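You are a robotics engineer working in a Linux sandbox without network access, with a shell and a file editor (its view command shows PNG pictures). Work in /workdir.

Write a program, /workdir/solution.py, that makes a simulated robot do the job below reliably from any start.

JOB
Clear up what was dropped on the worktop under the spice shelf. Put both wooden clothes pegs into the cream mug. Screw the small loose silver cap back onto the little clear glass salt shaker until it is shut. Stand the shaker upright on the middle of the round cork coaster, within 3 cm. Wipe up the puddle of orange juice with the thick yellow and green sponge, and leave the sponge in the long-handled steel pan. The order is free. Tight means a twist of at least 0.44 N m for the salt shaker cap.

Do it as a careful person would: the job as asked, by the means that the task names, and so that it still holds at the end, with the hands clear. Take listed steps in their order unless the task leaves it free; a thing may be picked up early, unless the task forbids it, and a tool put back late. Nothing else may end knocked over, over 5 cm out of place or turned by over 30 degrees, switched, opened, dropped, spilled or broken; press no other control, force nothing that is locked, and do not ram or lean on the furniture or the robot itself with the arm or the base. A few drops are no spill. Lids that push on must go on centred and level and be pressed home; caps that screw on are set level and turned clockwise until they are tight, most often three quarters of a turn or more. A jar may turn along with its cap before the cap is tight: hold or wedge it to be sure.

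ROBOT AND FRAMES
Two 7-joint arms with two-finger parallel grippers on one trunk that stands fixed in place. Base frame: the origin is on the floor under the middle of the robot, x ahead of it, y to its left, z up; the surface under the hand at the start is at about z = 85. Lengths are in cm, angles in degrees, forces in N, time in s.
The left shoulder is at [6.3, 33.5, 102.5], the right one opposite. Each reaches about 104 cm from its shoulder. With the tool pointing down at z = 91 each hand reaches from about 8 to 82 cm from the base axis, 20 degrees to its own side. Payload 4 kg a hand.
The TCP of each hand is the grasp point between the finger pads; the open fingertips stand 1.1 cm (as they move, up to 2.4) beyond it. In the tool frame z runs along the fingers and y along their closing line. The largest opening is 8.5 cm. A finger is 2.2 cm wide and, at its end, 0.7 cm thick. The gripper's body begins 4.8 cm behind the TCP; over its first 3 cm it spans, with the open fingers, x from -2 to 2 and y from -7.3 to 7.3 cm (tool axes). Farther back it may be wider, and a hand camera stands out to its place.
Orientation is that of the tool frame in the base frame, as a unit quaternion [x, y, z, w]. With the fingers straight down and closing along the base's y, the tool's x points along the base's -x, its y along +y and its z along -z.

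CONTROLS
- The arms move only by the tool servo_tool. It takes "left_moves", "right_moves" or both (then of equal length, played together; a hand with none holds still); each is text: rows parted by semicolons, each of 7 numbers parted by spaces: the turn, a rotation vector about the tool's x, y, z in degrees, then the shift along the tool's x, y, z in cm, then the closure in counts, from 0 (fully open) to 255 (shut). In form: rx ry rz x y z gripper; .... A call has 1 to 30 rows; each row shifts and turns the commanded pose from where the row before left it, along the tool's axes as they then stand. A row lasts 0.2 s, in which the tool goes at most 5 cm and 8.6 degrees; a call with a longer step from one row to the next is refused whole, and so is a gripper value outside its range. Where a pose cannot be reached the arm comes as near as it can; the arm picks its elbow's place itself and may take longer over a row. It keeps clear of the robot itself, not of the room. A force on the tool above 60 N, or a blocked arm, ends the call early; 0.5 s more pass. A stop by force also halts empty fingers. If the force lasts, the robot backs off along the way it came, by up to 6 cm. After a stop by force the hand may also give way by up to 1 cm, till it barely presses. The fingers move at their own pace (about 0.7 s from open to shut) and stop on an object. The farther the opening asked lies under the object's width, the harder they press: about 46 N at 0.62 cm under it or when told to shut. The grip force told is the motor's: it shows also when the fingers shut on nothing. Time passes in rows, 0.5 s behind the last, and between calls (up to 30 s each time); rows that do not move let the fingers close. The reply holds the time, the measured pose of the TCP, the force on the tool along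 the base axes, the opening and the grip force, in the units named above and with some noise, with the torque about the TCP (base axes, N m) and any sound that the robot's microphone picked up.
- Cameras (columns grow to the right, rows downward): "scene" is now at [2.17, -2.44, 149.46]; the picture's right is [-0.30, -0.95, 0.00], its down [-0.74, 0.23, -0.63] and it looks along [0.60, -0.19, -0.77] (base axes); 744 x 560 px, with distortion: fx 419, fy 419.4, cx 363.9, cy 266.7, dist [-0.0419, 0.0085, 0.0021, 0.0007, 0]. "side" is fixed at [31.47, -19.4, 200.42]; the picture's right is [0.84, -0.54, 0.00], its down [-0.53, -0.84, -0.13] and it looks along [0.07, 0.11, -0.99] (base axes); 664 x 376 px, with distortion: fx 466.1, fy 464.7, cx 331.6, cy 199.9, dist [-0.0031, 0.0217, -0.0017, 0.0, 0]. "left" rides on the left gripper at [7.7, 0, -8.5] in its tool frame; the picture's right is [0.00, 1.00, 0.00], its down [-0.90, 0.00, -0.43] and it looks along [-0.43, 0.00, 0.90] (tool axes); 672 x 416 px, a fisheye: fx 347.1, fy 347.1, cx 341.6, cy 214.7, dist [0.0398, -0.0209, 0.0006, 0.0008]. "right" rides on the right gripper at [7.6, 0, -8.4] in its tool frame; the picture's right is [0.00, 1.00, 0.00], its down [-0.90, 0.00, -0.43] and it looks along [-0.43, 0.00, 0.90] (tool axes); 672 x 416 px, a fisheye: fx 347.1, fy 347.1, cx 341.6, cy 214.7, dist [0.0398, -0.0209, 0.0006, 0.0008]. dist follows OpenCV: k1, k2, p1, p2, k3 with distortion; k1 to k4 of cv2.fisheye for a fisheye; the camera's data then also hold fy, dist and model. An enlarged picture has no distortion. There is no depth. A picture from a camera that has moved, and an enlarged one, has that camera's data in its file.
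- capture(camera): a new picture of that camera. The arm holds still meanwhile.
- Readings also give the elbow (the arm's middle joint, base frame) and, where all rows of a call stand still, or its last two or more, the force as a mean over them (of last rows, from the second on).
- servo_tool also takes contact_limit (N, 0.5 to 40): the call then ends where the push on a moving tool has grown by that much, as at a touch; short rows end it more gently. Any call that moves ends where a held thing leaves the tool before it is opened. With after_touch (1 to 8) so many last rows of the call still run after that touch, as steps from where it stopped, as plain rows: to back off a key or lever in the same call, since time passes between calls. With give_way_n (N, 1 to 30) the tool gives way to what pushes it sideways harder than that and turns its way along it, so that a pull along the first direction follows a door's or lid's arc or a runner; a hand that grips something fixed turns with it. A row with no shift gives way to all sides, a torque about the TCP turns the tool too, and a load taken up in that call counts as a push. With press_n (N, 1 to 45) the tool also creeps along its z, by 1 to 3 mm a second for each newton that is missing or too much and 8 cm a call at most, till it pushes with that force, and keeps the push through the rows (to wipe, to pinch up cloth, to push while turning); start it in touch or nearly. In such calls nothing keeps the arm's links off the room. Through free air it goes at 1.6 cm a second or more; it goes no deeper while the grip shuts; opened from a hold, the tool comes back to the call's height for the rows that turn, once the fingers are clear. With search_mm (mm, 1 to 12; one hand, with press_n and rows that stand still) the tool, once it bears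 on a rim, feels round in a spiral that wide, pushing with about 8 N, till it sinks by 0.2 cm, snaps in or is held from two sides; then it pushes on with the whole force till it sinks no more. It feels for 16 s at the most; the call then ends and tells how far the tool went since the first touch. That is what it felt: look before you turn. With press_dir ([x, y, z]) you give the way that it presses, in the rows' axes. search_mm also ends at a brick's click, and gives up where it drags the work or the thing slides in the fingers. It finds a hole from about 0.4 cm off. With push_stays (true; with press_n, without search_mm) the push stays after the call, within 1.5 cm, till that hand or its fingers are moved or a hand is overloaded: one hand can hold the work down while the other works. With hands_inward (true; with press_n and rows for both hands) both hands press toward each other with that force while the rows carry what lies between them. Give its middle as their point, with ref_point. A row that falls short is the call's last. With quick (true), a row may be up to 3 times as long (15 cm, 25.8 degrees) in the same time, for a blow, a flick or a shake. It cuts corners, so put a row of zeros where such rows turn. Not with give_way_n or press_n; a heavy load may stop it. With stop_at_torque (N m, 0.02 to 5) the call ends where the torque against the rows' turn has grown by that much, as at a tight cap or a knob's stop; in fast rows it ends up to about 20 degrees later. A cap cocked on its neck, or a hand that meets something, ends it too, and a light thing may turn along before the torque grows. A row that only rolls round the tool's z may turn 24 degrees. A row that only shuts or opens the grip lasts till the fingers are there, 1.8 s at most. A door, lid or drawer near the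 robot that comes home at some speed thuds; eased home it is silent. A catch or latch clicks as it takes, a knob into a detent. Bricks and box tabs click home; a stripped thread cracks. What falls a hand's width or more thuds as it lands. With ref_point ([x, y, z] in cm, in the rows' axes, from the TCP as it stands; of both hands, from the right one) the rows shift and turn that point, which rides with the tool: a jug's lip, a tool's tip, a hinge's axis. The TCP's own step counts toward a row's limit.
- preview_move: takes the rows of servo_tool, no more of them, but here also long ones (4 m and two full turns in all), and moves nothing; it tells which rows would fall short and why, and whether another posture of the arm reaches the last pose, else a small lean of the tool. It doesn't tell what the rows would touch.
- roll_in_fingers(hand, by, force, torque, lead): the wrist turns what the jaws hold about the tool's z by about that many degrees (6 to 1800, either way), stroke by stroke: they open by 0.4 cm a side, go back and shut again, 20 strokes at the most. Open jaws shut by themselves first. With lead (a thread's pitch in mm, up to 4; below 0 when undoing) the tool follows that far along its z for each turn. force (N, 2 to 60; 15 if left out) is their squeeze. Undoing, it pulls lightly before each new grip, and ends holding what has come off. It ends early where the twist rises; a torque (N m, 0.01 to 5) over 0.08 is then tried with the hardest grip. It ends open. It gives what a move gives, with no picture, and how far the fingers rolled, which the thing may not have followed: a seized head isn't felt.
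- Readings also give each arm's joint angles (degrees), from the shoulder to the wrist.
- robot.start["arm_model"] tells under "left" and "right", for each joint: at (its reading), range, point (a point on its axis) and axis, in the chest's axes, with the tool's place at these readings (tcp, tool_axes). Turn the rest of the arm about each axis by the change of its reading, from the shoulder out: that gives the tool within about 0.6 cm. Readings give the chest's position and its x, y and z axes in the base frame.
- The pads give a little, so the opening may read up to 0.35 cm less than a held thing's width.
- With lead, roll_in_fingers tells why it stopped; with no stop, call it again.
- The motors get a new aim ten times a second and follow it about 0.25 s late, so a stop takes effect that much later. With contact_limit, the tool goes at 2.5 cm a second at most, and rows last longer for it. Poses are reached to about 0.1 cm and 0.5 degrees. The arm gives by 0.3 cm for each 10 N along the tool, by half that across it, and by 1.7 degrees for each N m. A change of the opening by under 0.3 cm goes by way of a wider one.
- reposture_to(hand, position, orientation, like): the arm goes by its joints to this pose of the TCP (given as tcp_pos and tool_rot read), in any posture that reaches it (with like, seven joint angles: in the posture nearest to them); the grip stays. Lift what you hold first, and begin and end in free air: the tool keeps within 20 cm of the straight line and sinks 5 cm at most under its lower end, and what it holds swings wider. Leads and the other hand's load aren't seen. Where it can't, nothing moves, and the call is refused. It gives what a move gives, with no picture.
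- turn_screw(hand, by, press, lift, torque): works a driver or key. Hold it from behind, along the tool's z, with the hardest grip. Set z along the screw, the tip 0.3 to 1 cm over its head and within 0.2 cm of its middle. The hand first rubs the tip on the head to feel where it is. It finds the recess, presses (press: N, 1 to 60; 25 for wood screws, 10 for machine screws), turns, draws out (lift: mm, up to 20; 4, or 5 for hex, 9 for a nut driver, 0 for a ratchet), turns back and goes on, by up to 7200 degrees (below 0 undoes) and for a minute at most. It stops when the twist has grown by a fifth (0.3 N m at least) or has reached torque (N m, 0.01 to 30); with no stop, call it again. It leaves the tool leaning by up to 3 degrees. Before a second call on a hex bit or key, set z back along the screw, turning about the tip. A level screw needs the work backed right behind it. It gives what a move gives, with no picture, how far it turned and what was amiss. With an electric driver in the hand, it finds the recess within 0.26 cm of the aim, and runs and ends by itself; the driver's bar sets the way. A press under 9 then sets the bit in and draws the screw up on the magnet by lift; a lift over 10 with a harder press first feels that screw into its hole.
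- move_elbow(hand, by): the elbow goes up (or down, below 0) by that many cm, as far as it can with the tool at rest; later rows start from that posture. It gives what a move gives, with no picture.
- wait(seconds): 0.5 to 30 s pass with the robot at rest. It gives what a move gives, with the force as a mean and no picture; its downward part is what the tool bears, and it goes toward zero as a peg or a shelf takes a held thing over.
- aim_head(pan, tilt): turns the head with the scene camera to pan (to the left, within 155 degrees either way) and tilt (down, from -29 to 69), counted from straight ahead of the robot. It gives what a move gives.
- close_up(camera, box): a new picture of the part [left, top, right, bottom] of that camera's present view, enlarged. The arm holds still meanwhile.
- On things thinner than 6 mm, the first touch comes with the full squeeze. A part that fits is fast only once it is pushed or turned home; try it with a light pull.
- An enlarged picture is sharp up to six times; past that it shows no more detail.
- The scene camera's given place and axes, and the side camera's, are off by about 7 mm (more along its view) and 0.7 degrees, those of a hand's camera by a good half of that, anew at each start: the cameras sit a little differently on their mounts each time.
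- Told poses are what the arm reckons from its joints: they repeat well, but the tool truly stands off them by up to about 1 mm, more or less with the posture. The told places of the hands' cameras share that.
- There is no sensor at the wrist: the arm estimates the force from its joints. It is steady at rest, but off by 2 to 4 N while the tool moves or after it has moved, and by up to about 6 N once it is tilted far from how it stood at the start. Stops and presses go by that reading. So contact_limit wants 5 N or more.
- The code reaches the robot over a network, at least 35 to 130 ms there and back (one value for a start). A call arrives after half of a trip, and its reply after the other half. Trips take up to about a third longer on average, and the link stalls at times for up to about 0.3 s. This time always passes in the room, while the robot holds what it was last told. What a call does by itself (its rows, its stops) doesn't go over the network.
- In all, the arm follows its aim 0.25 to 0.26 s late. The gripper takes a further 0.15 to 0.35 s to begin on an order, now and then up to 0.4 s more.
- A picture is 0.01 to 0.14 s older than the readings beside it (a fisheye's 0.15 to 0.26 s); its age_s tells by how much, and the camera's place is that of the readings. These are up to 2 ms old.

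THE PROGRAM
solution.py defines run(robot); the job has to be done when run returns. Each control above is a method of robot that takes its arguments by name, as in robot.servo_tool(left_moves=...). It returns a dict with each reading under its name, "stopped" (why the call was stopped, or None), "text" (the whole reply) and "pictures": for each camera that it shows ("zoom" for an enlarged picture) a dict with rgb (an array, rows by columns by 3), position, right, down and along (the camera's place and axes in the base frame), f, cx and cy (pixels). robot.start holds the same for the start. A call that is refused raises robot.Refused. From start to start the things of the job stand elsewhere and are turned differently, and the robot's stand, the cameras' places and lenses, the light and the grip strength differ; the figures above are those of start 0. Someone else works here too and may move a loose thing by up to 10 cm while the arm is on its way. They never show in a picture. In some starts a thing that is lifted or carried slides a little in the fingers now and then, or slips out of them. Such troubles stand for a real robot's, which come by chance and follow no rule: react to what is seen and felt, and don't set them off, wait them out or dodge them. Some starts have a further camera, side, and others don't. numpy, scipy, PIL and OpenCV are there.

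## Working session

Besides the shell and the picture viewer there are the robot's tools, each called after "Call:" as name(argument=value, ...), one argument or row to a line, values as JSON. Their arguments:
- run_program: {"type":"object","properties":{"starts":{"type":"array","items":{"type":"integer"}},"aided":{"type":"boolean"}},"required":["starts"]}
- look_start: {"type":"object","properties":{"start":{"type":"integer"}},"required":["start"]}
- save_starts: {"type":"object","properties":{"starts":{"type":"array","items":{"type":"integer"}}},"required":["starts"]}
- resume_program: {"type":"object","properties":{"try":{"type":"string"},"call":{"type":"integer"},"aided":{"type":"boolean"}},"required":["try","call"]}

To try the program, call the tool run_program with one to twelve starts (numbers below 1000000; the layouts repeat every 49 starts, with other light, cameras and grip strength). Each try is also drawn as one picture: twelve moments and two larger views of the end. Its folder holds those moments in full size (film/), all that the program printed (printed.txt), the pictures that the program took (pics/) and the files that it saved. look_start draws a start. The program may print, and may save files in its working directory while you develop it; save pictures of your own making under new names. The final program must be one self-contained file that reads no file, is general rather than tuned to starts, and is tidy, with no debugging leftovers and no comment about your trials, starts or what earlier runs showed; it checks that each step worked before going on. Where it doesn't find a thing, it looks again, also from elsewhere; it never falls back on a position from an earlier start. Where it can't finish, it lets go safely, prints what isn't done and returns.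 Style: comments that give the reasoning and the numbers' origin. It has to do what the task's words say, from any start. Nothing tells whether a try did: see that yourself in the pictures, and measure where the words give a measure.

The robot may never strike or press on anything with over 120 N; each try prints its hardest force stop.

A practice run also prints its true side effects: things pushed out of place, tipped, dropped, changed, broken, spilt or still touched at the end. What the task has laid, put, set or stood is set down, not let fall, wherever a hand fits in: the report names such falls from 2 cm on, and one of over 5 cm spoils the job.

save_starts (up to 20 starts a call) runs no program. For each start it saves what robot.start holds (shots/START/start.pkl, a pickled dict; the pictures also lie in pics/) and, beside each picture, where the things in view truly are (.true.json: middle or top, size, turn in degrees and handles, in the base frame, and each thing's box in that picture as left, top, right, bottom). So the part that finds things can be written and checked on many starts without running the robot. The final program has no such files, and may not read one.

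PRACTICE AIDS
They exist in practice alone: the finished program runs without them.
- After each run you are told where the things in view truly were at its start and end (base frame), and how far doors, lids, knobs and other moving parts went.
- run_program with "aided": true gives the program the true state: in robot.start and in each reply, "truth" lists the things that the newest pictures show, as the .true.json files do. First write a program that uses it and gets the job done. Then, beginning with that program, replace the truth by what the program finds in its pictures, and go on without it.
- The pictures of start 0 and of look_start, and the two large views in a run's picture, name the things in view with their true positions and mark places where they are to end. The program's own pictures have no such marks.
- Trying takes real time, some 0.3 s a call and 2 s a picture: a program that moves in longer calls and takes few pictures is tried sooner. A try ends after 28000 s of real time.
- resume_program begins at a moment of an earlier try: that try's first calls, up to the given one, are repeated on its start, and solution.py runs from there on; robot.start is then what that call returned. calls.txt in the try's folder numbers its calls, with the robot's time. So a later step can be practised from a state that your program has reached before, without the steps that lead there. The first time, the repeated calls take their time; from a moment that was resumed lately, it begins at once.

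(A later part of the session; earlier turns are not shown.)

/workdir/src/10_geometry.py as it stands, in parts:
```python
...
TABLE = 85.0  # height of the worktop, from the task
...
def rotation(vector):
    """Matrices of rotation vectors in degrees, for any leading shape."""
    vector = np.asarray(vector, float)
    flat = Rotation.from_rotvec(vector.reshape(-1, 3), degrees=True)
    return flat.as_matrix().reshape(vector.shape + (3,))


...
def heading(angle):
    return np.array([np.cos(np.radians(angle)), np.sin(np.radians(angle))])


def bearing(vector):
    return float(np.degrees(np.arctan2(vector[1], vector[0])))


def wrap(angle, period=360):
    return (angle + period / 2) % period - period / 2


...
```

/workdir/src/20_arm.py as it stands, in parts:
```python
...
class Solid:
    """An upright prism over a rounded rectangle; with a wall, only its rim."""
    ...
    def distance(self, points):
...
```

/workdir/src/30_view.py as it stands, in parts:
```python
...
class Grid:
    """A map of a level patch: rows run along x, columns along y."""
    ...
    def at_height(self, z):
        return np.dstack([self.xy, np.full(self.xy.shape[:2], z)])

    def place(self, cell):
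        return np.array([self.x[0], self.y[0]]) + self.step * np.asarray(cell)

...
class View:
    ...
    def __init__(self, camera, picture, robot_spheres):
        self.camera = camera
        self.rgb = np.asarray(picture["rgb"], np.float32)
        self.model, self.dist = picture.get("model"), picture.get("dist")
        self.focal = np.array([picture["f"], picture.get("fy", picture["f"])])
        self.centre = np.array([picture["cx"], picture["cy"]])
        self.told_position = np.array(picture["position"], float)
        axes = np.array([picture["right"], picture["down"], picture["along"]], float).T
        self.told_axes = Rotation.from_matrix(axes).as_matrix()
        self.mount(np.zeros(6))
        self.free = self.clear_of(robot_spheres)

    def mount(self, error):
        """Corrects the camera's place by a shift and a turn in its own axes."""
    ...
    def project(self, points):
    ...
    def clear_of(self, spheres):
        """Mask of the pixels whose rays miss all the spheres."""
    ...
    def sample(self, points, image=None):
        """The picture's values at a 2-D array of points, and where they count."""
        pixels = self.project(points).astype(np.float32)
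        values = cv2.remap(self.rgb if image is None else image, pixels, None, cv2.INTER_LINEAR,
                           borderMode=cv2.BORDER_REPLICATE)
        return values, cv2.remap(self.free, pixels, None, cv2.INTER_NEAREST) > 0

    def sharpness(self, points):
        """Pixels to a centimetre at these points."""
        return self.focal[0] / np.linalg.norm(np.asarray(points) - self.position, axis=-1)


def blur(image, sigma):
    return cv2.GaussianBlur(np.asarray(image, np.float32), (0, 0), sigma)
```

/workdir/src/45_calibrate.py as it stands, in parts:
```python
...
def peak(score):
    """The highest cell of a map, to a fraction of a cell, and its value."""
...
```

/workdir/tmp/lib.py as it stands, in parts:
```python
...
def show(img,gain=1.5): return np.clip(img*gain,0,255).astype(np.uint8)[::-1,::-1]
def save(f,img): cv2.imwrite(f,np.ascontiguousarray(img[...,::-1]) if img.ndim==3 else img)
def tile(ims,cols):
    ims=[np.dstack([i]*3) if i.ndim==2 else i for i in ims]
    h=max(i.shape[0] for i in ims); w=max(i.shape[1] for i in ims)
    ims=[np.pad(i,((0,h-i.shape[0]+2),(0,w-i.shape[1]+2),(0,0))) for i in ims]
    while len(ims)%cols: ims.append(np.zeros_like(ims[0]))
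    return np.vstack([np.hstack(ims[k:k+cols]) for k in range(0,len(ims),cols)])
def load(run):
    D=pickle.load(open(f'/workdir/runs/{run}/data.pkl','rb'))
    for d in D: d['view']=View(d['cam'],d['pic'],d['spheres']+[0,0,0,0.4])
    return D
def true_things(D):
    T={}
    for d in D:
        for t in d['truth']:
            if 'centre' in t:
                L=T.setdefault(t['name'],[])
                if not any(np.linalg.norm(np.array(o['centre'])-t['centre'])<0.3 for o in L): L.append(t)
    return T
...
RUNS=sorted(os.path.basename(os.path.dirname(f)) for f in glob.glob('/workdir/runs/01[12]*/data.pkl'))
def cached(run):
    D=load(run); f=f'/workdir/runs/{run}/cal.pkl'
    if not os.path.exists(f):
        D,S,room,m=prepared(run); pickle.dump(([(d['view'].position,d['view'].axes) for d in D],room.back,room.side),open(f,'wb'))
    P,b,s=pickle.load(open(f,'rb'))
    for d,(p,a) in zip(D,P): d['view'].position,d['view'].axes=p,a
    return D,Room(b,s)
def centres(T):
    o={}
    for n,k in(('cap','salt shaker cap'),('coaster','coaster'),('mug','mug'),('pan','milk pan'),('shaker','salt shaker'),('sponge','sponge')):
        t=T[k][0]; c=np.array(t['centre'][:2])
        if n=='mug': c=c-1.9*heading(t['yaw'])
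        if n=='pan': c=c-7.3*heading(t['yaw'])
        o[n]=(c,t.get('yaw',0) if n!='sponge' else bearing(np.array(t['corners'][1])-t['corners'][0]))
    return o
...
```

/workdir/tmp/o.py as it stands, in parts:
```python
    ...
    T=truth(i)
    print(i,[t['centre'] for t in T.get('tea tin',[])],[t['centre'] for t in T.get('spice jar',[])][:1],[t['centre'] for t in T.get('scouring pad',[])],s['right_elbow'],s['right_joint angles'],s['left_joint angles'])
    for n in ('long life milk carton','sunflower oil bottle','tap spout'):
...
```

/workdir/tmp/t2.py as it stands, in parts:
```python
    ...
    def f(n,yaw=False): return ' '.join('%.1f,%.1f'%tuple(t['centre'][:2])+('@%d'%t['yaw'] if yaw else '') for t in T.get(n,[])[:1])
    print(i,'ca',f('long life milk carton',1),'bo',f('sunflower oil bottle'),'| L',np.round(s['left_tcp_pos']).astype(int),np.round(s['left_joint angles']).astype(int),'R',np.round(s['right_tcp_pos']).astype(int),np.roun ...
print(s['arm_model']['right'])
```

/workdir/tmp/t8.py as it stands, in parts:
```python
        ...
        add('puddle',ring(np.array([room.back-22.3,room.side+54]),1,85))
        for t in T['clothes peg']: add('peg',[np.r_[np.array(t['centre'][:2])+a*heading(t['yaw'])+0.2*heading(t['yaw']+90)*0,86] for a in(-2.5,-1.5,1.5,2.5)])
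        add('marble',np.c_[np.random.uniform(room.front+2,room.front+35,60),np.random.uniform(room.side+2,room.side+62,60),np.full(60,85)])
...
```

View /workdir/tmp/a.png

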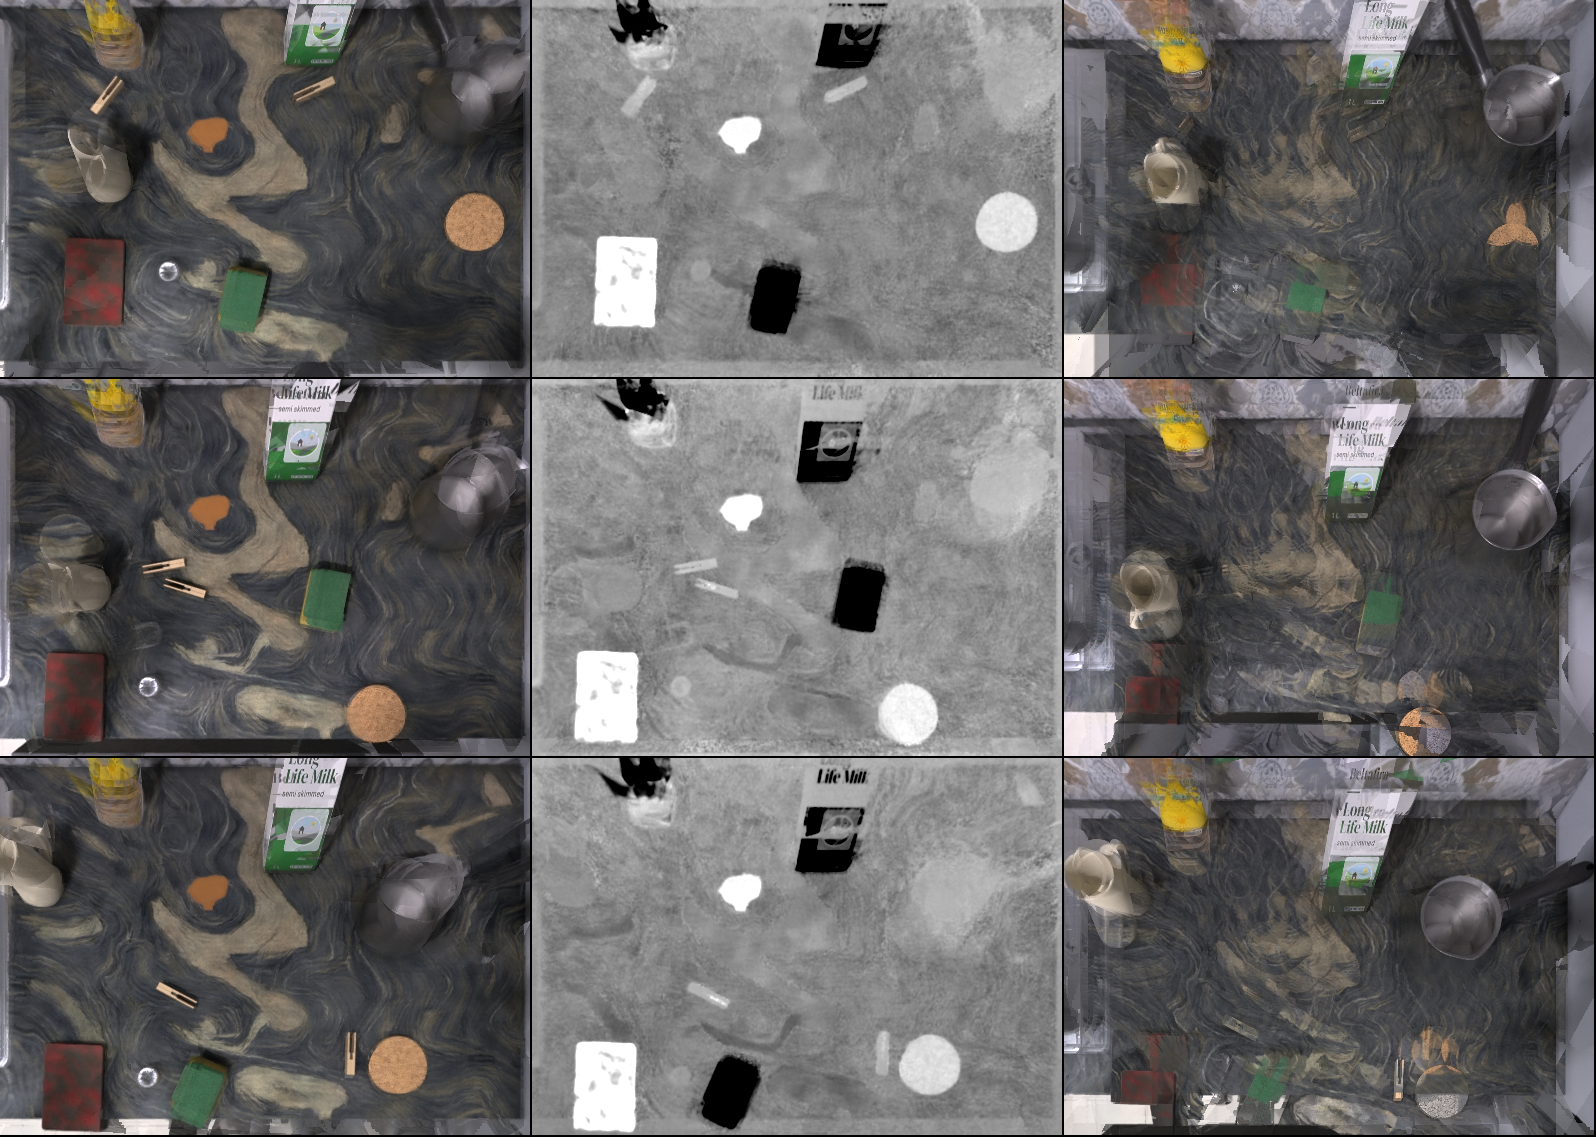

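```bash
cd /workdir; python3 - <<'E'
s=open('src/30_view.py').read()
s=s.replace('''    def sharpness(self, points):''','''    def balance(self, grid, reference=None):
        """Takes out exposure and colour cast: the logarithms of the colours are
        counted from those of the marble.  Sets the picture's tone, which is
        (red over green, green over blue, brightness)."""
        logs = np.log(self.rgb + 4)
        tone = np.dstack([logs[..., 0] - logs[..., 1], logs[..., 1] - logs[..., 2], logs.mean(2)])
        values, seen = self.sample(grid.at_height(TABLE), tone)
        if reference is not None:
            values, seen = values - reference, seen & np.isfinite(reference[..., 0])
        self.tone = tone - np.median(values[seen] if seen.any() else tone.reshape(-1, 3), axis=0)

    def sharpness(self, points):''')
s=s.replace("        self.free = self.clear_of(robot_spheres)\n","        self.free = self.clear_of(robot_spheres)\n        self.tone = None\n")
s=s.replace("        return np.dstack([self.xy, np.full(self.xy.shape[:2], z)])","        return np.dstack([self.xy, np.full(self.xy.shape[:2], z)]).astype(np.float32)")
s+='''

def ramp(value, low, high):
    """0 up to low, 1 from high on (or the other way round, if high is the smaller)."""
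    return np.clip((value - low) / (high - low), 0, 1)


def consensus(views, grid, z):
    """The median tone that the views show at a height, or NaN where none sees it.
    What truly lies at this height stays sharp, while all else is smeared out."""
    points, tones = grid.at_height(z), []
    for view in views:
        tone, seen = view.sample(points, view.tone)
        tones.append(np.where(seen[..., None], tone, np.nan))
    return middle(tones)


def middle(maps):
    """The median over a list of maps, passing over NaN; faster than numpy's own."""
    ranked = np.sort(np.array(maps, np.float32), axis=0)
    count = np.isfinite(ranked).sum(0)[None]
    return (np.take_along_axis(ranked, np.maximum(count - 1, 0) // 2, 0)[0]
            + np.take_along_axis(ranked, count // 2, 0)[0]) / 2


def edge_field(views, grid, z):
    """The edges that the views agree on at a height: their strength, up to 1, times
    the cosine and sine of twice their normal's angle, so that the sign of the
    contrast doesn't matter.  NaN where no view sees."""
    points, total, count = grid.at_height(z), 0, 0
    for view in views:
        light, seen = view.sample(points, view.tone[..., 2])
        gx, gy = np.gradient(blur(light, max(0.7, 0.07 / grid.step)), grid.step)
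        total += np.dstack([gx * gx - gy * gy, 2 * gx * gy]) * (seen / (gx * gx + gy * gy + 0.25))[..., None]
        count += seen
    return np.where(count[..., None] > 0, total / np.maximum(count, min(len(views), 3))[..., None], np.nan)


def average(field, kernel):
    """A map's mean under a kernel at every place, over the cells that were seen;
    NaN where those are less than 40 % of it."""
    seen = np.isfinite(field)
    kernel = kernel.astype(np.float32)
    total = cv2.filter2D(np.where(seen, field, 0).astype(np.float32), -1, kernel, borderType=cv2.BORDER_CONSTANT)
    cover = cv2.filter2D(seen.astype(np.float32), -1, np.abs(kernel), borderType=cv2.BORDER_CONSTANT)
    return np.where(cover > 0.4 * np.abs(kernel).sum(), total / np.maximum(cover, 1e-6), np.nan)


def kernel_points(reach, step):
    ticks = step * np.arange(-int(reach / step), int(reach / step) + 1)
    return np.stack(np.meshgrid(ticks, ticks, ticks[:1] * 0, indexing="ij"), -1)[:, :, 0]
'''
open('src/30_view.py','w').write(s)
E
cat > src/60_things.py <<'E'


# ---------------------------------------------------------------------------
# The things and how they are recognised
#
# Sizes and colours were measured in calibrated pictures of the things.
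# ---------------------------------------------------------------------------

def shape(name, height, half=(0.0, 0.0), radius=0.0, wall=0.0):
    return Solid(name, np.zeros(2), TABLE + height, half, radius, wall=wall)


SHAPES = {solid.name: solid for solid in (
    shape("carton", 20.6, (3.05, 4.5)), shape("bottle", 27.3, radius=4.0),
    shape("pad", 0.9, (7.5, 5.0)), shape("coaster", 0.6, radius=5.0),
    shape("sponge", 3.2, (4.1, 2.6), 0.4), shape("peg", 1.0, (3.6, 0.68)),
    shape("mug", 9.5, radius=3.95, wall=0.45), shape("pan", 7.2, radius=7.3, wall=0.7),
    shape("cap", 1.3, radius=1.8), shape("shaker", 7.8, radius=2.1))}


def colour(name, tone):
    """How well a tone fits a material, from 0 to 1.  All of the marble's colours,
    from slate to beige, lie on the line red = yellow / 2; wood and metal lie
    on the red side of it, by a tint of 0.09 and 0.05."""
    red, yellow, light = np.moveaxis(tone, -1, 0)
    tint = red - yellow / 2
    if name in ("sponge", "carton"):
        return ramp(red, -0.15, -0.3)
    if name == "bottle":
        return ramp(yellow, 0.45, 0.75)
    if name == "pad":
        return ramp(tint, 0.1, 0.2) * ramp(yellow, 0.35, 0.25)
    if name == "coaster":
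        return ramp(red, 0.14, 0.22) * ramp(red, 0.44, 0.37) * ramp(yellow, 0.1, 0.2)
    if name == "juice":
        return ramp(red, 0.3, 0.38) * ramp(yellow, 0.3, 0.4)
    if name == "peg":
        return ramp(tint, 0.015, 0.085) * ramp(yellow, 0.0, 0.12)
    if name == "mug":
        return ramp(yellow, 0.0, 0.08) * ramp(red, 0.24, 0.18) * ramp(red, -0.05, 0.02)
    return ramp(tint, 0.01, 0.04) * ramp(yellow, 0.09, 0.02)  # bare metal


def outline_score(solid, field, step, yaw, band, from_front=False):
    """How much more of a colour lies within a solid's outline than in a band round
    it.  A tall thing hides what is behind it, so only the band in front counts."""
    points = kernel_points(np.hypot(*solid.half) + solid.radius + band + step, step)
    outside = replace(solid, yaw=yaw, wall=0.0, bottom=-99.0).distance(points)
    inside = ramp(outside, step / 2, -step / 2)
    around = (1 - inside) * ramp(outside, band + step / 2, band - step / 2)
    if from_front:
        inside, around = inside * (points[..., 0] < -1), around * (points[..., 0] < -1)
    return average(field, inside) - average(field, around)


def ring_score(edges, step, radius, width):
    """How well the edges run along a circle: about 0.7 for a true rim."""
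    points = kernel_points(radius + 2 * width + step, step)
    angle = np.arctan2(points[..., 1], points[..., 0])
    ring = np.exp(-0.5 * ((np.linalg.norm(points, axis=-1) - radius) / max(width, step / 2)) ** 2)
    return np.pi / 2 * (average(edges[..., 0], ring * np.cos(2 * angle))
                        + average(edges[..., 1], ring * np.sin(2 * angle))) * 4 / np.pi ** 2


def disc_mean(field, step, radius):
    return average(field, np.linalg.norm(kernel_points(radius + step, step), axis=-1) <= radius)


# Rims: (height over the worktop, radius, width) of the band of edges they show.
RIMS = {"mug": (9.45, 3.7, 0.18), "pan": (7.0, 7.05, 0.2), "cap": (1.3, 1.58, 0.07)}
# Heights at which the tall things show their colour: the carton's foot, the bottle's label.
COLOUR_HEIGHTS = {"carton": 1.0, "bottle": 12.0}


def search(name, views, grid, yaws=None, known=(), height=0.0):
    """The best place for a thing within a grid, as (score, solid); scores run up
    to about 1.  Known things are no candidates.  The thing may be raised by a height."""
    solid, best = SHAPES[name], (-1.0, None)
    if name in RIMS:
        level, radius, width = RIMS[name]
        tone = consensus(views, grid, TABLE + level + height)
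        rim = ring_score(edge_field(views, grid, TABLE + level + height), grid.step, radius, width)
        scores = [(0.0, rim * (0.6 + 0.8 * disc_mean(colour(name, tone), grid.step, radius)))]
        if name == "cap":  # it mirrors the ceiling, which makes it brighter than the marble
            shine = outline_score(replace(solid, radius=radius), tone[..., 2], grid.step, 0, 0.6)
            scores = [(0.0, scores[0][1] * (0.4 + 0.6 * ramp(shine, 0, 0.6)))]
    else:
        level = TABLE + COLOUR_HEIGHTS[name] if name in COLOUR_HEIGHTS else solid.top + height
        field = colour(name, consensus(views, grid, level))
        for other in known:
            field[other.distance(grid.at_height(TABLE)) < 0.3] = 0
        if yaws is None:
            yaws = [0] if name in COLOUR_HEIGHTS or not solid.half[0] else range(0, 180, 10)
        scores = ((yaw, outline_score(solid, field, grid.step, yaw, 0.6 if name == "peg" else 1.2,
                                      name in COLOUR_HEIGHTS)) for yaw in yaws)
    for yaw, score in scores:
        cell, value = peak(np.nan_to_num(score, nan=-1.0))
        if value > best[0]:
            best = value, replace(solid, xy=grid.place(cell), yaw=float(yaw), top=solid.top + height)
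    return best


def refine(solid, views, reach=1.0, known=(), height=0.0):
    """Searches again, finely, within a reach of where a thing is taken to be."""
    size = np.hypot(*solid.half) + solid.radius
    grid = Grid.around(solid.xy, size + reach + 1.3, 0.06 if size < 4 else 0.1)
    turns = solid.half[0] and solid.name not in COLOUR_HEIGHTS
    return search(solid.name, views, grid, solid.yaw + np.arange(-12, 13, 2) if turns else None, known, height)
E
cat >> tmp/lib.py <<'E'
def balanced(run):
    D,room=cached(run); S=[d['view'] for d in D if d['tag'] in('survey','scenezoom')]
    g=room.grid(0.5)
    for v in S: v.balance(g)
    ref=consensus(S,g,TABLE)
    for d in D: d['view'].balance(g,ref)
    return D,S,room
E
cat > tmp/t10.py <<'E'
from lib import *
for run in RUNS:
    D,S,room=balanced(run); T=true_things(D); C=centres(T); t=time.time()
    g=room.grid(0.2); found=[]; out=run[4:]+':'
    for n in('carton','bottle','pad','coaster','sponge','mug','pan','cap','peg','peg'):
        kn=[replace(f,half=(f.half[0]+10,f.half[1]+1),xy=f.xy+[10,0],wall=0) if f.name in('carton','bottle') else replace(f,wall=0) for f in found]
        if n=='peg': kn.append(Solid('j',np.array([room.back-22.3,room.side+54]),86,radius=4))
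        sc,s=search(n,S,g,known=kn); sc2,s=refine(s,S,known=kn); found.append(s)
        if n in C: e='%.2f'%np.linalg.norm(s.xy-C[n][0])+(' %d'%wrap(s.yaw-C[n][1],90) if n=='sponge' else '')
        elif n=='peg':
            p=min(T['clothes peg'],key=lambda p:np.linalg.norm(s.xy-p['centre'][:2])); e='%.2f %d'%(np.linalg.norm(s.xy-p['centre'][:2]),wrap(s.yaw-p['yaw'],180))
        else:
            k={'carton':'long life milk carton','bottle':'sunflower oil bottle','pad':'scouring pad'}[n]
            e=str(np.round(s.xy-T[k][0]['centre'][:2],1)) if k in T else '?'
        out+=' %s %.2f/%.2f e %s |'%(n,sc,sc2,e)
    sc,s=search('peg',S,g,known=kn+[found[-1]])
    print(out,'third peg %.2f'%sc,'%.0fs'%(time.time()-t))
E
python3 tmp/t10.py
```

```text
start0: carton 0.79/0.79 e [-0.6 -0.3] | bottle 0.62/0.62 e [-4.9 -1.3] | pad 0.80/0.83 e [ 0.1 -0.1] | coaster 0.89/0.90 e 0.14 | sponge 0.82/0.83 e 0.03 0 | mug 0.88/0.95 e 0.19 | pan 0.52/0.48 e 0.22 | cap 0.95/1.06 e 0.03 | peg 0.49/0.53 e 0.27 1 | peg 0.44/0.51 e 0.19 1 | third peg 0.16 8s
start20: carton 0.80/0.80 e [-0.6 -0.1] | bottle 0.71/0.71 e [-4.7 -1.3] | pad 0.79/0.80 e [ 0.2 -0.1] | coaster 0.90/0.91 e 0.29 | sponge 0.86/0.87 e 0.14 0 | mug 0.98/1.00 e 0.13 | pan 0.57/0.54 e 0.42 | cap 0.76/0.84 e 0.05 | peg 0.50/0.51 e 0.26 0 | peg 0.49/0.51 e 0.17 1 | third peg 0.11 7s
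start9: carton 0.74/0.76 e [-0.6 -0.1] | bottle 0.64/0.65 e [-4.9 -0.9] | pad 0.82/0.85 e [ 0.2 -0. ] | coaster 0.92/0.93 e 0.28 | sponge 0.82/0.83 e 0.09 0 | mug 0.94/0.99 e 0.16 | pan 0.54/0.49 e 0.35 | cap 0.76/0.84 e 0.10 | peg 0.57/0.59 e 0.35 2 | peg 0.51/0.55 e 0.23 0 | third peg 0.11 7s
start10: carton 0.77/0.78 e [-0.6 -0.3] | bottle 0.62/0.62 e [-4.7 -1.2] | pad 0.82/0.85 e [ 0.1 -0.1] | coaster 0.90/0.91 e 0.08 | sponge 0.83/0.84 e 0.03 0 | mug 0.91/0.97 e 0.07 | pan 0.50/0.48 e 0.23 | cap 0.89/0.98 e 0.04 | peg 0.39/0.43 e 0.28 0 | peg 0.24/0.24 e 1.20 -12 | third peg 0.19 8s
start12: carton 0.81/0.83 e [-0.6 -0.2] | bottle 0.68/0.68 e [-4.9 -0.9] | pad 0.80/0.80 e [ 0.1 -0.1] | coaster 0.95/0.96 e 0.08 | sponge 0.81/0.81 e 0.12 1 | mug 0.96/0.98 e 0.13 | pan 0.64/0.59 e 0.24 | cap 0.65/0.75 e 0.02 | peg 0.52/0.54 e 0.29 0 | peg 0.47/0.49 e 0.32 1 | third peg 0.12 8s
start16: carton 0.76/0.77 e [-0.7 -0.2] | bottle 0.64/0.65 e [-5.2 -0.8] | pad 0.82/0.85 e [ 0.1 -0.1] | coaster 0.94/0.96 e 0.01 | sponge 0.84/0.84 e 0.05 0 | mug 0.96/0.96 e 0.05 | pan 0.66/0.59 e 0.28 | cap 0.87/0.92 e 0.06 | peg 0.63/0.65 e 0.28 1 | peg 0.36/0.37 e 0.38 -6 | third peg 0.13 8s
start22: carton 0.80/0.84 e [-0.5 -0.2] | bottle 0.64/0.64 e [-4.9 -0.9] | pad 0.79/0.81 e [ 0.2 -0. ] | coaster 0.90/0.91 e 0.14 | sponge 0.84/0.84 e 0.05 0 | mug 0.95/1.02 e 0.16 | pan 0.55/0.54 e 0.20 | cap 0.70/0.79 e 0.05 | peg 0.45/0.45 e 0.33 -2 | peg 0.39/0.43 e 0.22 -1 | third peg 0.14 7s
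start25: carton 0.79/0.83 e [-0.4 -0.3] | bottle 0.63/0.64 e [-5.1 -1.7] | pad 0.82/0.84 e [ 0.3 -0.1] | coaster 0.91/0.92 e 0.13 | sponge 0.82/0.84 e 0.18 0 | mug 0.90/0.94 e 0.32 | pan 0.64/0.60 e 0.36 | cap 0.63/0.72 e 0.08 | peg 0.53/0.56 e 0.10 2 | peg 0.43/0.45 e 0.11 -2 | third peg 0.11 7s
start26: carton 0.80/0.80 e [-0.6 -0.2] | bottle 0.64/0.65 e [-4.8 -1.1] | pad 0.82/0.85 e [ 0.1 -0.1] | coaster 0.92/0.94 e 0.08 | sponge 0.84/0.85 e 0.05 -1 | mug 0.98/0.97 e 0.05 | pan 0.38/0.43 e 0.35 | cap 0.85/0.94 e 0.05 | peg 0.58/0.62 e 0.18 1 | peg 0.55/0.54 e 0.05 -1 | third peg 0.11 8s
start3: carton 0.79/0.81 e [-0.5 -0.2] | bottle 0.64/0.65 e [-4.7 -1.2] | pad 0.81/0.83 e [ 0.2 -0.2] | coaster 0.93/0.94 e 0.09 | sponge 0.85/0.85 e 0.09 -1 | mug 1.00/0.99 e 0.09 | pan 0.53/0.50 e 0.25 | cap 0.79/0.86 e 0.05 | peg 0.52/0.60 e 0.35 -1 | peg 0.51/0.59 e 0.24 0 | third peg 0.13 8s
start4: carton 0.84/0.85 e [-0.6 -0.2] | bottle 0.64/0.65 e [-5.  -1.2] | pad 0.81/0.82 e [ 0.2 -0.1] | coaster 0.91/0.92 e 0.07 | sponge 0.83/0.83 e 0.05 0 | mug 0.99/1.02 e 0.01 | pan 0.65/0.59 e 0.30 | cap 1.00/1.10 e 0.03 | peg 0.56/0.62 e 0.23 -1 | peg 0.51/0.52 e 0.15 0 | third peg 0.11 8s
```

```bash
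cd /workdir; python3 - <<'E'
s=open('src/60_things.py').read()
s=s.replace('return ramp(yellow, 0.45, 0.75)','return ramp(yellow, 0.22, 0.34) * ramp(red, -0.1, 0.0)')
s=s.replace('''# Heights at which the tall things show their colour: the carton's foot, the bottle's label.
COLOUR_HEIGHTS = {"carton": 1.0, "bottle": 12.0}''','''TALL = ("carton", "bottle")  # found by their feet''')
s=s.replace('level = TABLE + COLOUR_HEIGHTS[name] if name in COLOUR_HEIGHTS else solid.top + height','level = TABLE + 0.7 if name in TALL else solid.top - 0.2 + height').replace('COLOUR_HEIGHTS','TALL')
open('src/60_things.py','w').write(s)
E
cat > src/65_glass.py <<'E'


# ---------------------------------------------------------------------------
# Seeing the glass shaker
#
# Clear glass has no colour of its own; it only adds a faint sheen, mostly
# along its outline.  That shows once the marble behind it is taken away.
# ---------------------------------------------------------------------------

def outline_points(solid, spare):
    """Points round a solid's foot and top, widened by a margin."""
    around = np.array([heading(angle) for angle in range(15, 360, 30)])
    flat = np.sign(around) * solid.half + around * (solid.radius + spare)
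    flat = flat @ rotation([0, 0, solid.yaw])[:2, :2].T + solid.xy
    return np.vstack([np.c_[flat, np.full(len(flat), z)] for z in (max(solid.bottom, TABLE), solid.top)])


def open_light(view, grid, solids):
    """The worktop's brightness in a view; NaN where the robot or a solid hides it."""
    light = view.tone[..., 2].copy()
    for solid in solids:
        points = outline_points(solid, 0.35)
        points = points[(points - view.position) @ view.axes[:, 2] > 1]
        if len(points) > 2:
            pixels = np.clip(view.project(points), -5000, 5000).astype(np.int32)
            cv2.fillConvexPoly(light, cv2.convexHull(pixels), np.nan)
    light, seen = view.sample(grid.at_height(TABLE), light)
    return np.where(seen, light, np.nan)


def smooth(field, sigma):
    """Blurs a map with gaps."""
    seen = np.isfinite(field)
    return np.where(seen, blur(np.where(seen, field, 0), sigma) / (blur(seen, sigma) + 1e-6), np.nan)


def sheen(light, marble, step):
    """What a view shows beyond the bare marble.  Shade and glare change slowly
    from place to place, and pictures differ in sharpness, so the marble's
    coarse and fine veins are each scaled to fit locally before they are taken away."""
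    light = np.where(np.isfinite(marble), light, np.nan)
    marble = np.where(np.isfinite(light), marble, np.nan)
    wide = 1.2 / step
    rest = light - smooth(light, wide)
    soft = smooth(marble, 0.15 / step)
    for veins in (soft - smooth(marble, wide), marble - soft):
        rest = rest - veins * smooth(rest * veins, wide) / (smooth(veins * veins, wide) + 1e-5)
    return rest
E
cat >> tmp/lib.py <<'E'
def opaque(S,room,pegs=True):
    g=room.grid(0.2); found=[]
    for n in('carton','bottle','pad','coaster','sponge','mug','pan','cap')+(('peg','peg') if pegs else ()):
        kn=[replace(f,half=(f.half[0]+10,f.half[1]+1),xy=f.xy+[10,0],wall=0) if f.name in('carton','bottle') else replace(f,wall=0) for f in found]
        if n=='peg': kn.append(Solid('j',np.array([room.back-22.3,room.side+54]),86,radius=4))
        sc,s=search(n,S,g,known=kn); sc2,s=refine(s,S,known=kn); found.append(s)
    return found
def opaque_cached(run,S,room):
    f=f'/workdir/runs/{run}/opq.pkl'
    if not os.path.exists(f): pickle.dump([vars(s) for s in opaque(S,room)],open(f,'wb'))
    return [Solid(**d) for d in pickle.load(open(f,'rb'))]
E
cat > tmp/t11.py <<'E'
from lib import *
bins={}; pics=[]
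for run in RUNS:
    D,S,room=balanced(run); T=true_things(D); C=centres(T); F=opaque_cached(run,S,room)
    print(run,'bottle',F[1].xy-[room.back-7.5,room.side+69.7],[ (round(min(np.linalg.norm(s.xy-p['centre'][:2]) for p in T['clothes peg']),2)) for s in F[-2:]])
    c=C['shaker'][0]; g=Grid.around(c,22,0.08); F=[f for f in F if f.name not in('pad','coaster')]
    V=[d for d in D if d['tag'] in('survey','scenezoom','hover salt shaker')]
    L=[open_light(d['view'],g,F) for d in V]
    sh=replace(SHAPES['shaker'],xy=c)
    B=middle([l for l,d in zip(L,V) if d['tag']!='hover salt shaker']); row=[]
    for d,l in zip(V,L):
        v=d['view']; r=sheen(l,B,g.step)
        mid=np.r_[c,89]; ray=mid-v.position; el=np.degrees(np.arcsin(-ray[2]/np.linalg.norm(ray))); ray/=np.linalg.norm(ray)
        ex=np.cross(ray,[0,0,1]); ex/=np.linalg.norm(ex); ey=np.cross(ex,ray)
        t=np.linspace(-5.5,5.5,165); P=mid+t[None,:,None]*ex-t[:,None,None]*ey
        Q=v.position+(P-v.position)*((85-v.position[2])/(P[...,2]-v.position[2]))[...,None]
        cell=g.cell(Q[...,:2]).astype(np.float32); b=cv2.remap(r.astype(np.float32),cell[...,::-1].copy(),None,cv2.INTER_LINEAR,borderValue=np.nan)
        if np.isfinite(b[50:115,50:115]).mean()>0.6:
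            k=d['tag'] if d['tag']!='survey' else 'survey%d'%np.digitize(el,[35,45,55,65,75])
            bins.setdefault(k,[]).append(b)
            if d['tag']!='survey' or len(row)<5: row.append(b)
    if run in('011_start0','012_start25','012_start26','012_start4','012_start3'): pics+=row[-9:]+[row[0]*0]*(9-len(row[-9:]))
u8=lambda b,g:np.clip(128+g*np.nan_to_num(b),0,255).astype(np.uint8)
ims=[u8(np.nanmean(bins[k],0),900) for k in sorted(bins)]; print([(k,len(bins[k])) for k in sorted(bins)])
save('tmp/a.png',tile(ims+[ims[0]*0]*(9-len(ims))+[u8(b,600) for b in pics],9))
E
python3 tmp/t11.py 2>&1 | grep -v -i "warn\|ims="
```

```text
011_start0 bottle [-13.47 -14.92] [np.float64(0.24), np.float64(0.3)]
011_start20 bottle [-13.5  -15.28] [np.float64(0.25), np.float64(0.31)]
011_start9 bottle [-13.2  -15.02] [np.float64(0.28), np.float64(0.2)]
012_start10 bottle [-13.22 -14.86] [np.float64(0.09), np.float64(0.09)]
012_start12 bottle [-13.23 -15.11] [np.float64(0.22), np.float64(0.41)]
012_start16 bottle [-13.03 -14.85] [np.float64(0.29), np.float64(0.23)]
012_start22 bottle [-13.17 -14.86] [np.float64(0.17), np.float64(31.41)]
012_start25 bottle [-13.15 -14.89] [np.float64(0.08), np.float64(0.11)]
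012_start26 bottle [-37.95 -42.27] [np.float64(0.17), np.float64(0.38)]
012_start3 bottle [-13.49 -15.05] [np.float64(0.32), np.float64(0.26)]
012_start4 bottle [-12.96 -15.1 ] [np.float64(0.19), np.float64(0.18)]
[('hover salt shaker', 11), ('scenezoom', 29), ('survey0', 4), ('survey1', 14), ('survey2', 16), ('survey3', 12), ('survey4', 9), ('survey5', 9)]
```

View /workdir/tmp/a.png

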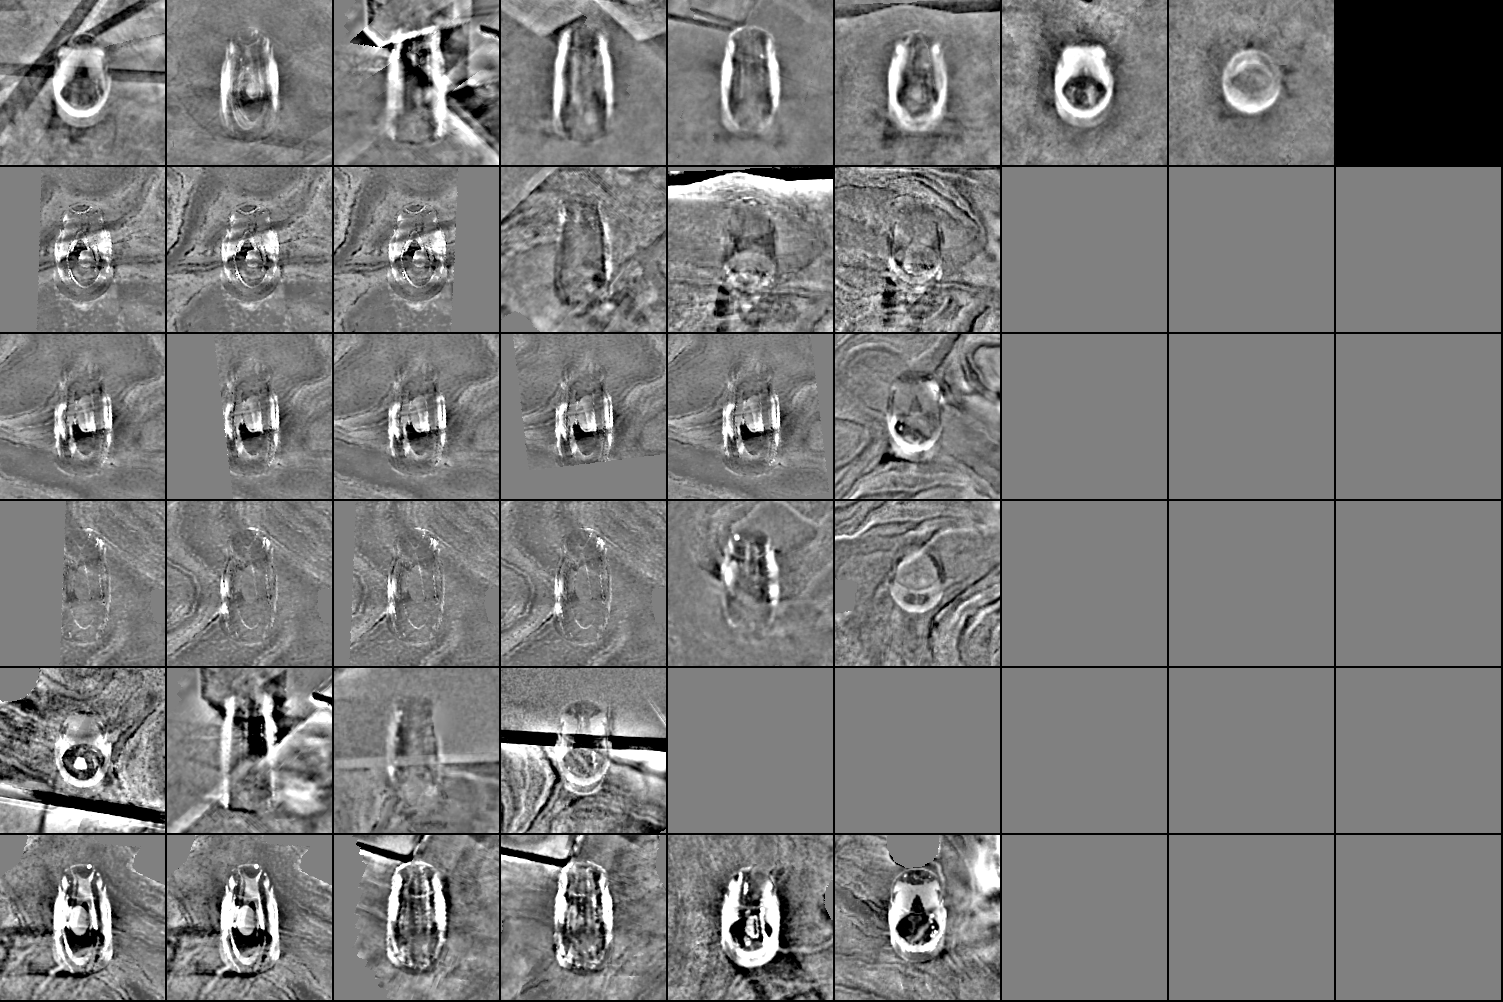

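```bash
cd /workdir; cat > tmp/t12.py <<'E'
from lib import *
acc=[]
zs=np.arange(-0.5,9,0.05); rs=np.arange(0.5,3,0.0125)
for run in RUNS:
    D,S,room=balanced(run); T=true_things(D); C=centres(T); F=opaque_cached(run,S,room)
    c=C['shaker'][0]; g=Grid.around(c,22,0.06); F=[f for f in F if f.name not in('pad','coaster','bottle')]
    V=[d for d in D if d['tag'] in('survey','scene shaker')]
    L=[open_light(d['view'],g,F) for d in V]; B=middle(L)
    for d,l in zip(V,L):
        v=d['view']; ray=np.r_[c,89]-v.position; el=np.degrees(np.arcsin(-ray[2]/np.linalg.norm(ray)))
        if el>60 or el<35: continue
        r=sheen(l,B,g.step); n=np.r_[heading(bearing(ray)+90),0]
        for s in(-1,1):
            P=np.r_[c,85]+zs[:,None,None]*[0,0,1]+s*rs[None,:,None]*n
            Q=v.position+(P-v.position)*((85-v.position[2])/(P[...,2]-v.position[2]))[...,None]
            acc.append(np.clip(cv2.remap(r.astype(np.float32),g.cell(Q[...,:2]).astype(np.float32)[...,::-1].copy(),None,cv2.INTER_LINEAR,borderValue=np.nan),-.15,.15))
m=np.nanmean(acc,0); print(len(acc))
for i in range(10,len(zs),10):
    p=ndimage.gaussian_filter1d(m[i-3:i+4].mean(0),3); print('z %.1f peak %.2f edge %.2f  h %.3f'%(zs[i],rs[np.argmax(p)],rs[np.argmin(np.gradient(p))],p.max()))
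E
python3 tmp/t12.py 2>&1 | grep -v -i "warn\|m=np"
```

```text
176
z -0.0 peak 1.59 edge 1.70  h 0.033
z 0.5 peak 1.69 edge 1.77  h 0.045
z 1.0 peak 1.75 edge 2.09  h 0.068
z 1.5 peak 1.75 edge 2.06  h 0.095
z 2.0 peak 1.76 edge 2.05  h 0.100
z 2.5 peak 1.79 edge 2.02  h 0.099
z 3.0 peak 1.81 edge 1.99  h 0.102
z 3.5 peak 1.82 edge 1.97  h 0.102
z 4.0 peak 1.81 edge 1.96  h 0.091
z 4.5 peak 1.77 edge 1.92  h 0.088
z 5.0 peak 1.71 edge 1.89  h 0.088
z 5.5 peak 1.49 edge 1.84  h 0.093
z 6.0 peak 1.52 edge 1.76  h 0.099
z 6.5 peak 1.45 edge 1.62  h 0.095
z 7.0 peak 1.45 edge 1.55  h 0.089
z 7.5 peak 1.17 edge 1.29  h 0.092
z 8.0 peak 1.19 edge 1.31  h 0.071
z 8.5 peak 1.14 edge 1.35  h 0.019
```

```bash
cd /workdir; cat >> src/65_glass.py <<'E'


# The shaker's outer radius at heights over its foot; the sheen is a band 0.4 cm wide inside it.
SHAKER_PROFILE = np.array([(0.9, 2.1), (1.6, 2.07), (2.3, 2.04), (3.0, 2.0), (3.7, 1.97), (4.4, 1.93),
                           (5.1, 1.88), (5.8, 1.78), (6.4, 1.63), (7.1, 1.45)])


def shaker_score(layers, source, grid, foot=TABLE):
    """For each place on a grid, the evidence that the shaker stands there.  The
    layers are (camera position, sheen map on the source grid).  Pairs of probes
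    straddle the outline that each camera would see; the sum of their votes is
    divided by the root of their number, so noise alone gives about 1."""
    heights, radii = SHAKER_PROFILE.T
    tapers = -np.gradient(radii, heights)
    votes, count = np.zeros(grid.xy.shape[:2], np.float32), np.zeros(grid.xy.shape[:2], np.float32)
    for camera, rest in layers:
        # Plane vectors are complex numbers here, to be turned by multiplying.
        away = ((grid.xy - camera[:2]) @ [1, 1j]).astype(np.complex64)
        distance = np.abs(away) + 1e-3
        inward, nadir = -away / distance, complex(*source.cell(camera[:2]))
        probes = [(0.7, 2.08, inward * np.complex64(np.exp(1j * np.radians(angle)))) for angle in range(-66, 67, 22)]
        for z, radius, taper in zip(heights, radii, tapers):
            # The line of sight grazes the tapering wall at this angle from the near side.
            grazing = np.clip((radius - float(taper * (camera[2] - foot - z))) / distance, -0.95, 0.95).astype(np.float32)
            probes += [(z, radius, inward * (grazing + side * np.sqrt(1 - grazing ** 2))) for side in (1j, -1j)]
        unrest = np.sqrt(smooth(np.minimum(rest ** 2, 0.04), 2.0 / source.step))
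        scaled = (rest / (unrest + 0.01)).astype(np.float32)
        for z, radius, normal in probes:
            stretch = float((camera[2] - TABLE) / (camera[2] - foot - z) / source.step)
            cells = [nadir + stretch * (away + normal * float(radius + side)) for side in (-0.19, 0.17)]
            inner, outer = (cv2.remap(scaled, cell.imag.copy(), cell.real.copy(), cv2.INTER_LINEAR, borderValue=np.nan)
                            for cell in cells)
            vote = np.tanh(0.7 * (inner - outer))
            votes += np.nan_to_num(vote)
            count += np.isfinite(vote)
    return votes / np.sqrt(0.3 * np.maximum(count, 20))
E
python3 - <<'E'
s=open('/workdir/src/60_things.py').read()
s=s.replace('''        for other in known:''','''        if name == "bottle":  # its foot is the colour of juice; its yellow label is not
            field *= ramp(disc_mean(ramp(consensus(views, grid, TABLE + 9)[..., 1], 0.45, 0.75), grid.step, 7), 0.02, 0.1)
        for other in known:''')
open('/workdir/src/60_things.py','w').write(s)
E
rm runs/*/opq.pkl
cat > tmp/t13.py <<'E'
from lib import *
ims=[]
for run in RUNS:
    D,S,room=balanced(run); T=true_things(D); C=centres(T); F=opaque_cached(run,S,room)
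    c=C['shaker'][0]; src=Grid((room.front+.3,room.back-.3),(room.side+.3,room.side+87),0.1); t=time.time()
    F=[f for f in F if f.name not in('pad','coaster')]
    L=[open_light(v,src,F) for v in S]; B=middle(L)
    lay=[(v.position,sheen(l,B,src.step)) for v,l in zip(S,L)]; t1=time.time()
    def ev(lay,g):
        sc=shaker_score(lay,src,g); cell,val=peak(sc); xy=g.place(cell); d=np.linalg.norm(g.xy-c,axis=2)
        return sc,'%.1f e %.2f false %.1f'%(sc[d<0.5].max(),np.linalg.norm(xy-c),sc[d>1.5].max())
    sc,o=ev(lay,room.grid(0.2)); ims.append(show(sc*15+50,1)); out=run[4:]+' bottle %s ALL '%np.round(F[1].xy-[room.back-7.5,room.side+69.7],1)+o+' %.0f+%.0fs'%(t1-t,time.time()-t1)
    g=Grid.around(c,12,0.1)
    for tag in('hover salt shaker','scene shaker'):
        v=[d['view'] for d in D if d['tag']==tag][0]; out+=' | '+tag[:5]+' '+ev([(v.position,sheen(open_light(v,src,F),B,src.step))],g)[1]
    print(out)
save('tmp/a.png',tile(ims,4))
E
python3 tmp/t13.py 2>&1 | grep -v -i "warn"
```

```text
start0 bottle [4.  4.6] ALL 3.8 e 1.04 false 5.2 3+2s | hover 2.2 e 7.81 false 5.0 | scene 4.4 e 0.72 false 4.1
start20 bottle [ 4.2 -0.7] ALL 22.1 e 0.06 false 7.1 3+2s | hover 6.2 e 0.44 false 5.3 | scene 5.7 e 0.20 false 3.4
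start9 bottle [ 3.9 -0.2] ALL 11.0 e 0.04 false 6.6 3+2s | hover 3.5 e 8.38 false 5.3 | scene 6.2 e 0.16 false 3.6
start10 bottle [3.7 0.1] ALL 4.5 e 29.76 false 6.9 3+2s | hover 1.9 e 9.06 false 4.4 | scene 3.8 e 0.51 false 3.4
start12 bottle [3.9 0. ] ALL 3.6 e 22.37 false 5.5 3+3s | hover 1.3 e 8.87 false 3.8 | scene 1.7 e 10.71 false 4.0
start16 bottle [ 3.8 -0.1] ALL 14.6 e 0.07 false 5.7 3+2s | hover 5.8 e 0.50 false 5.3 | scene 5.7 e 0.15 false 4.4
start22 bottle [3.9 0. ] ALL 11.1 e 0.04 false 5.8 3+2s | hover 7.2 e 0.19 false 4.4 | scene 5.5 e 0.13 false 4.3
start25 bottle [ 4.4 -0.1] ALL 16.1 e 0.13 false 6.0 3+1s | hover 4.4 e 0.24 false 4.2 | scene 4.5 e 1.02 false 3.9
start26 bottle [3.9 4.4] ALL 10.0 e 0.02 false 5.3 3+1s | hover 3.3 e 2.04 false 4.4 | scene 3.6 e 0.24 false 3.4
start3 bottle [3.8 4.3] ALL 4.6 e 52.41 false 5.8 3+1s | hover 4.2 e 7.96 false 5.6 | scene 3.5 e 0.87 false 3.7
start4 bottle [4.5 4.3] ALL 19.1 e 0.02 false 5.5 3+1s | hover 7.7 e 0.51 false 4.2 | scene 7.4 e 0.18 false 4.3
```

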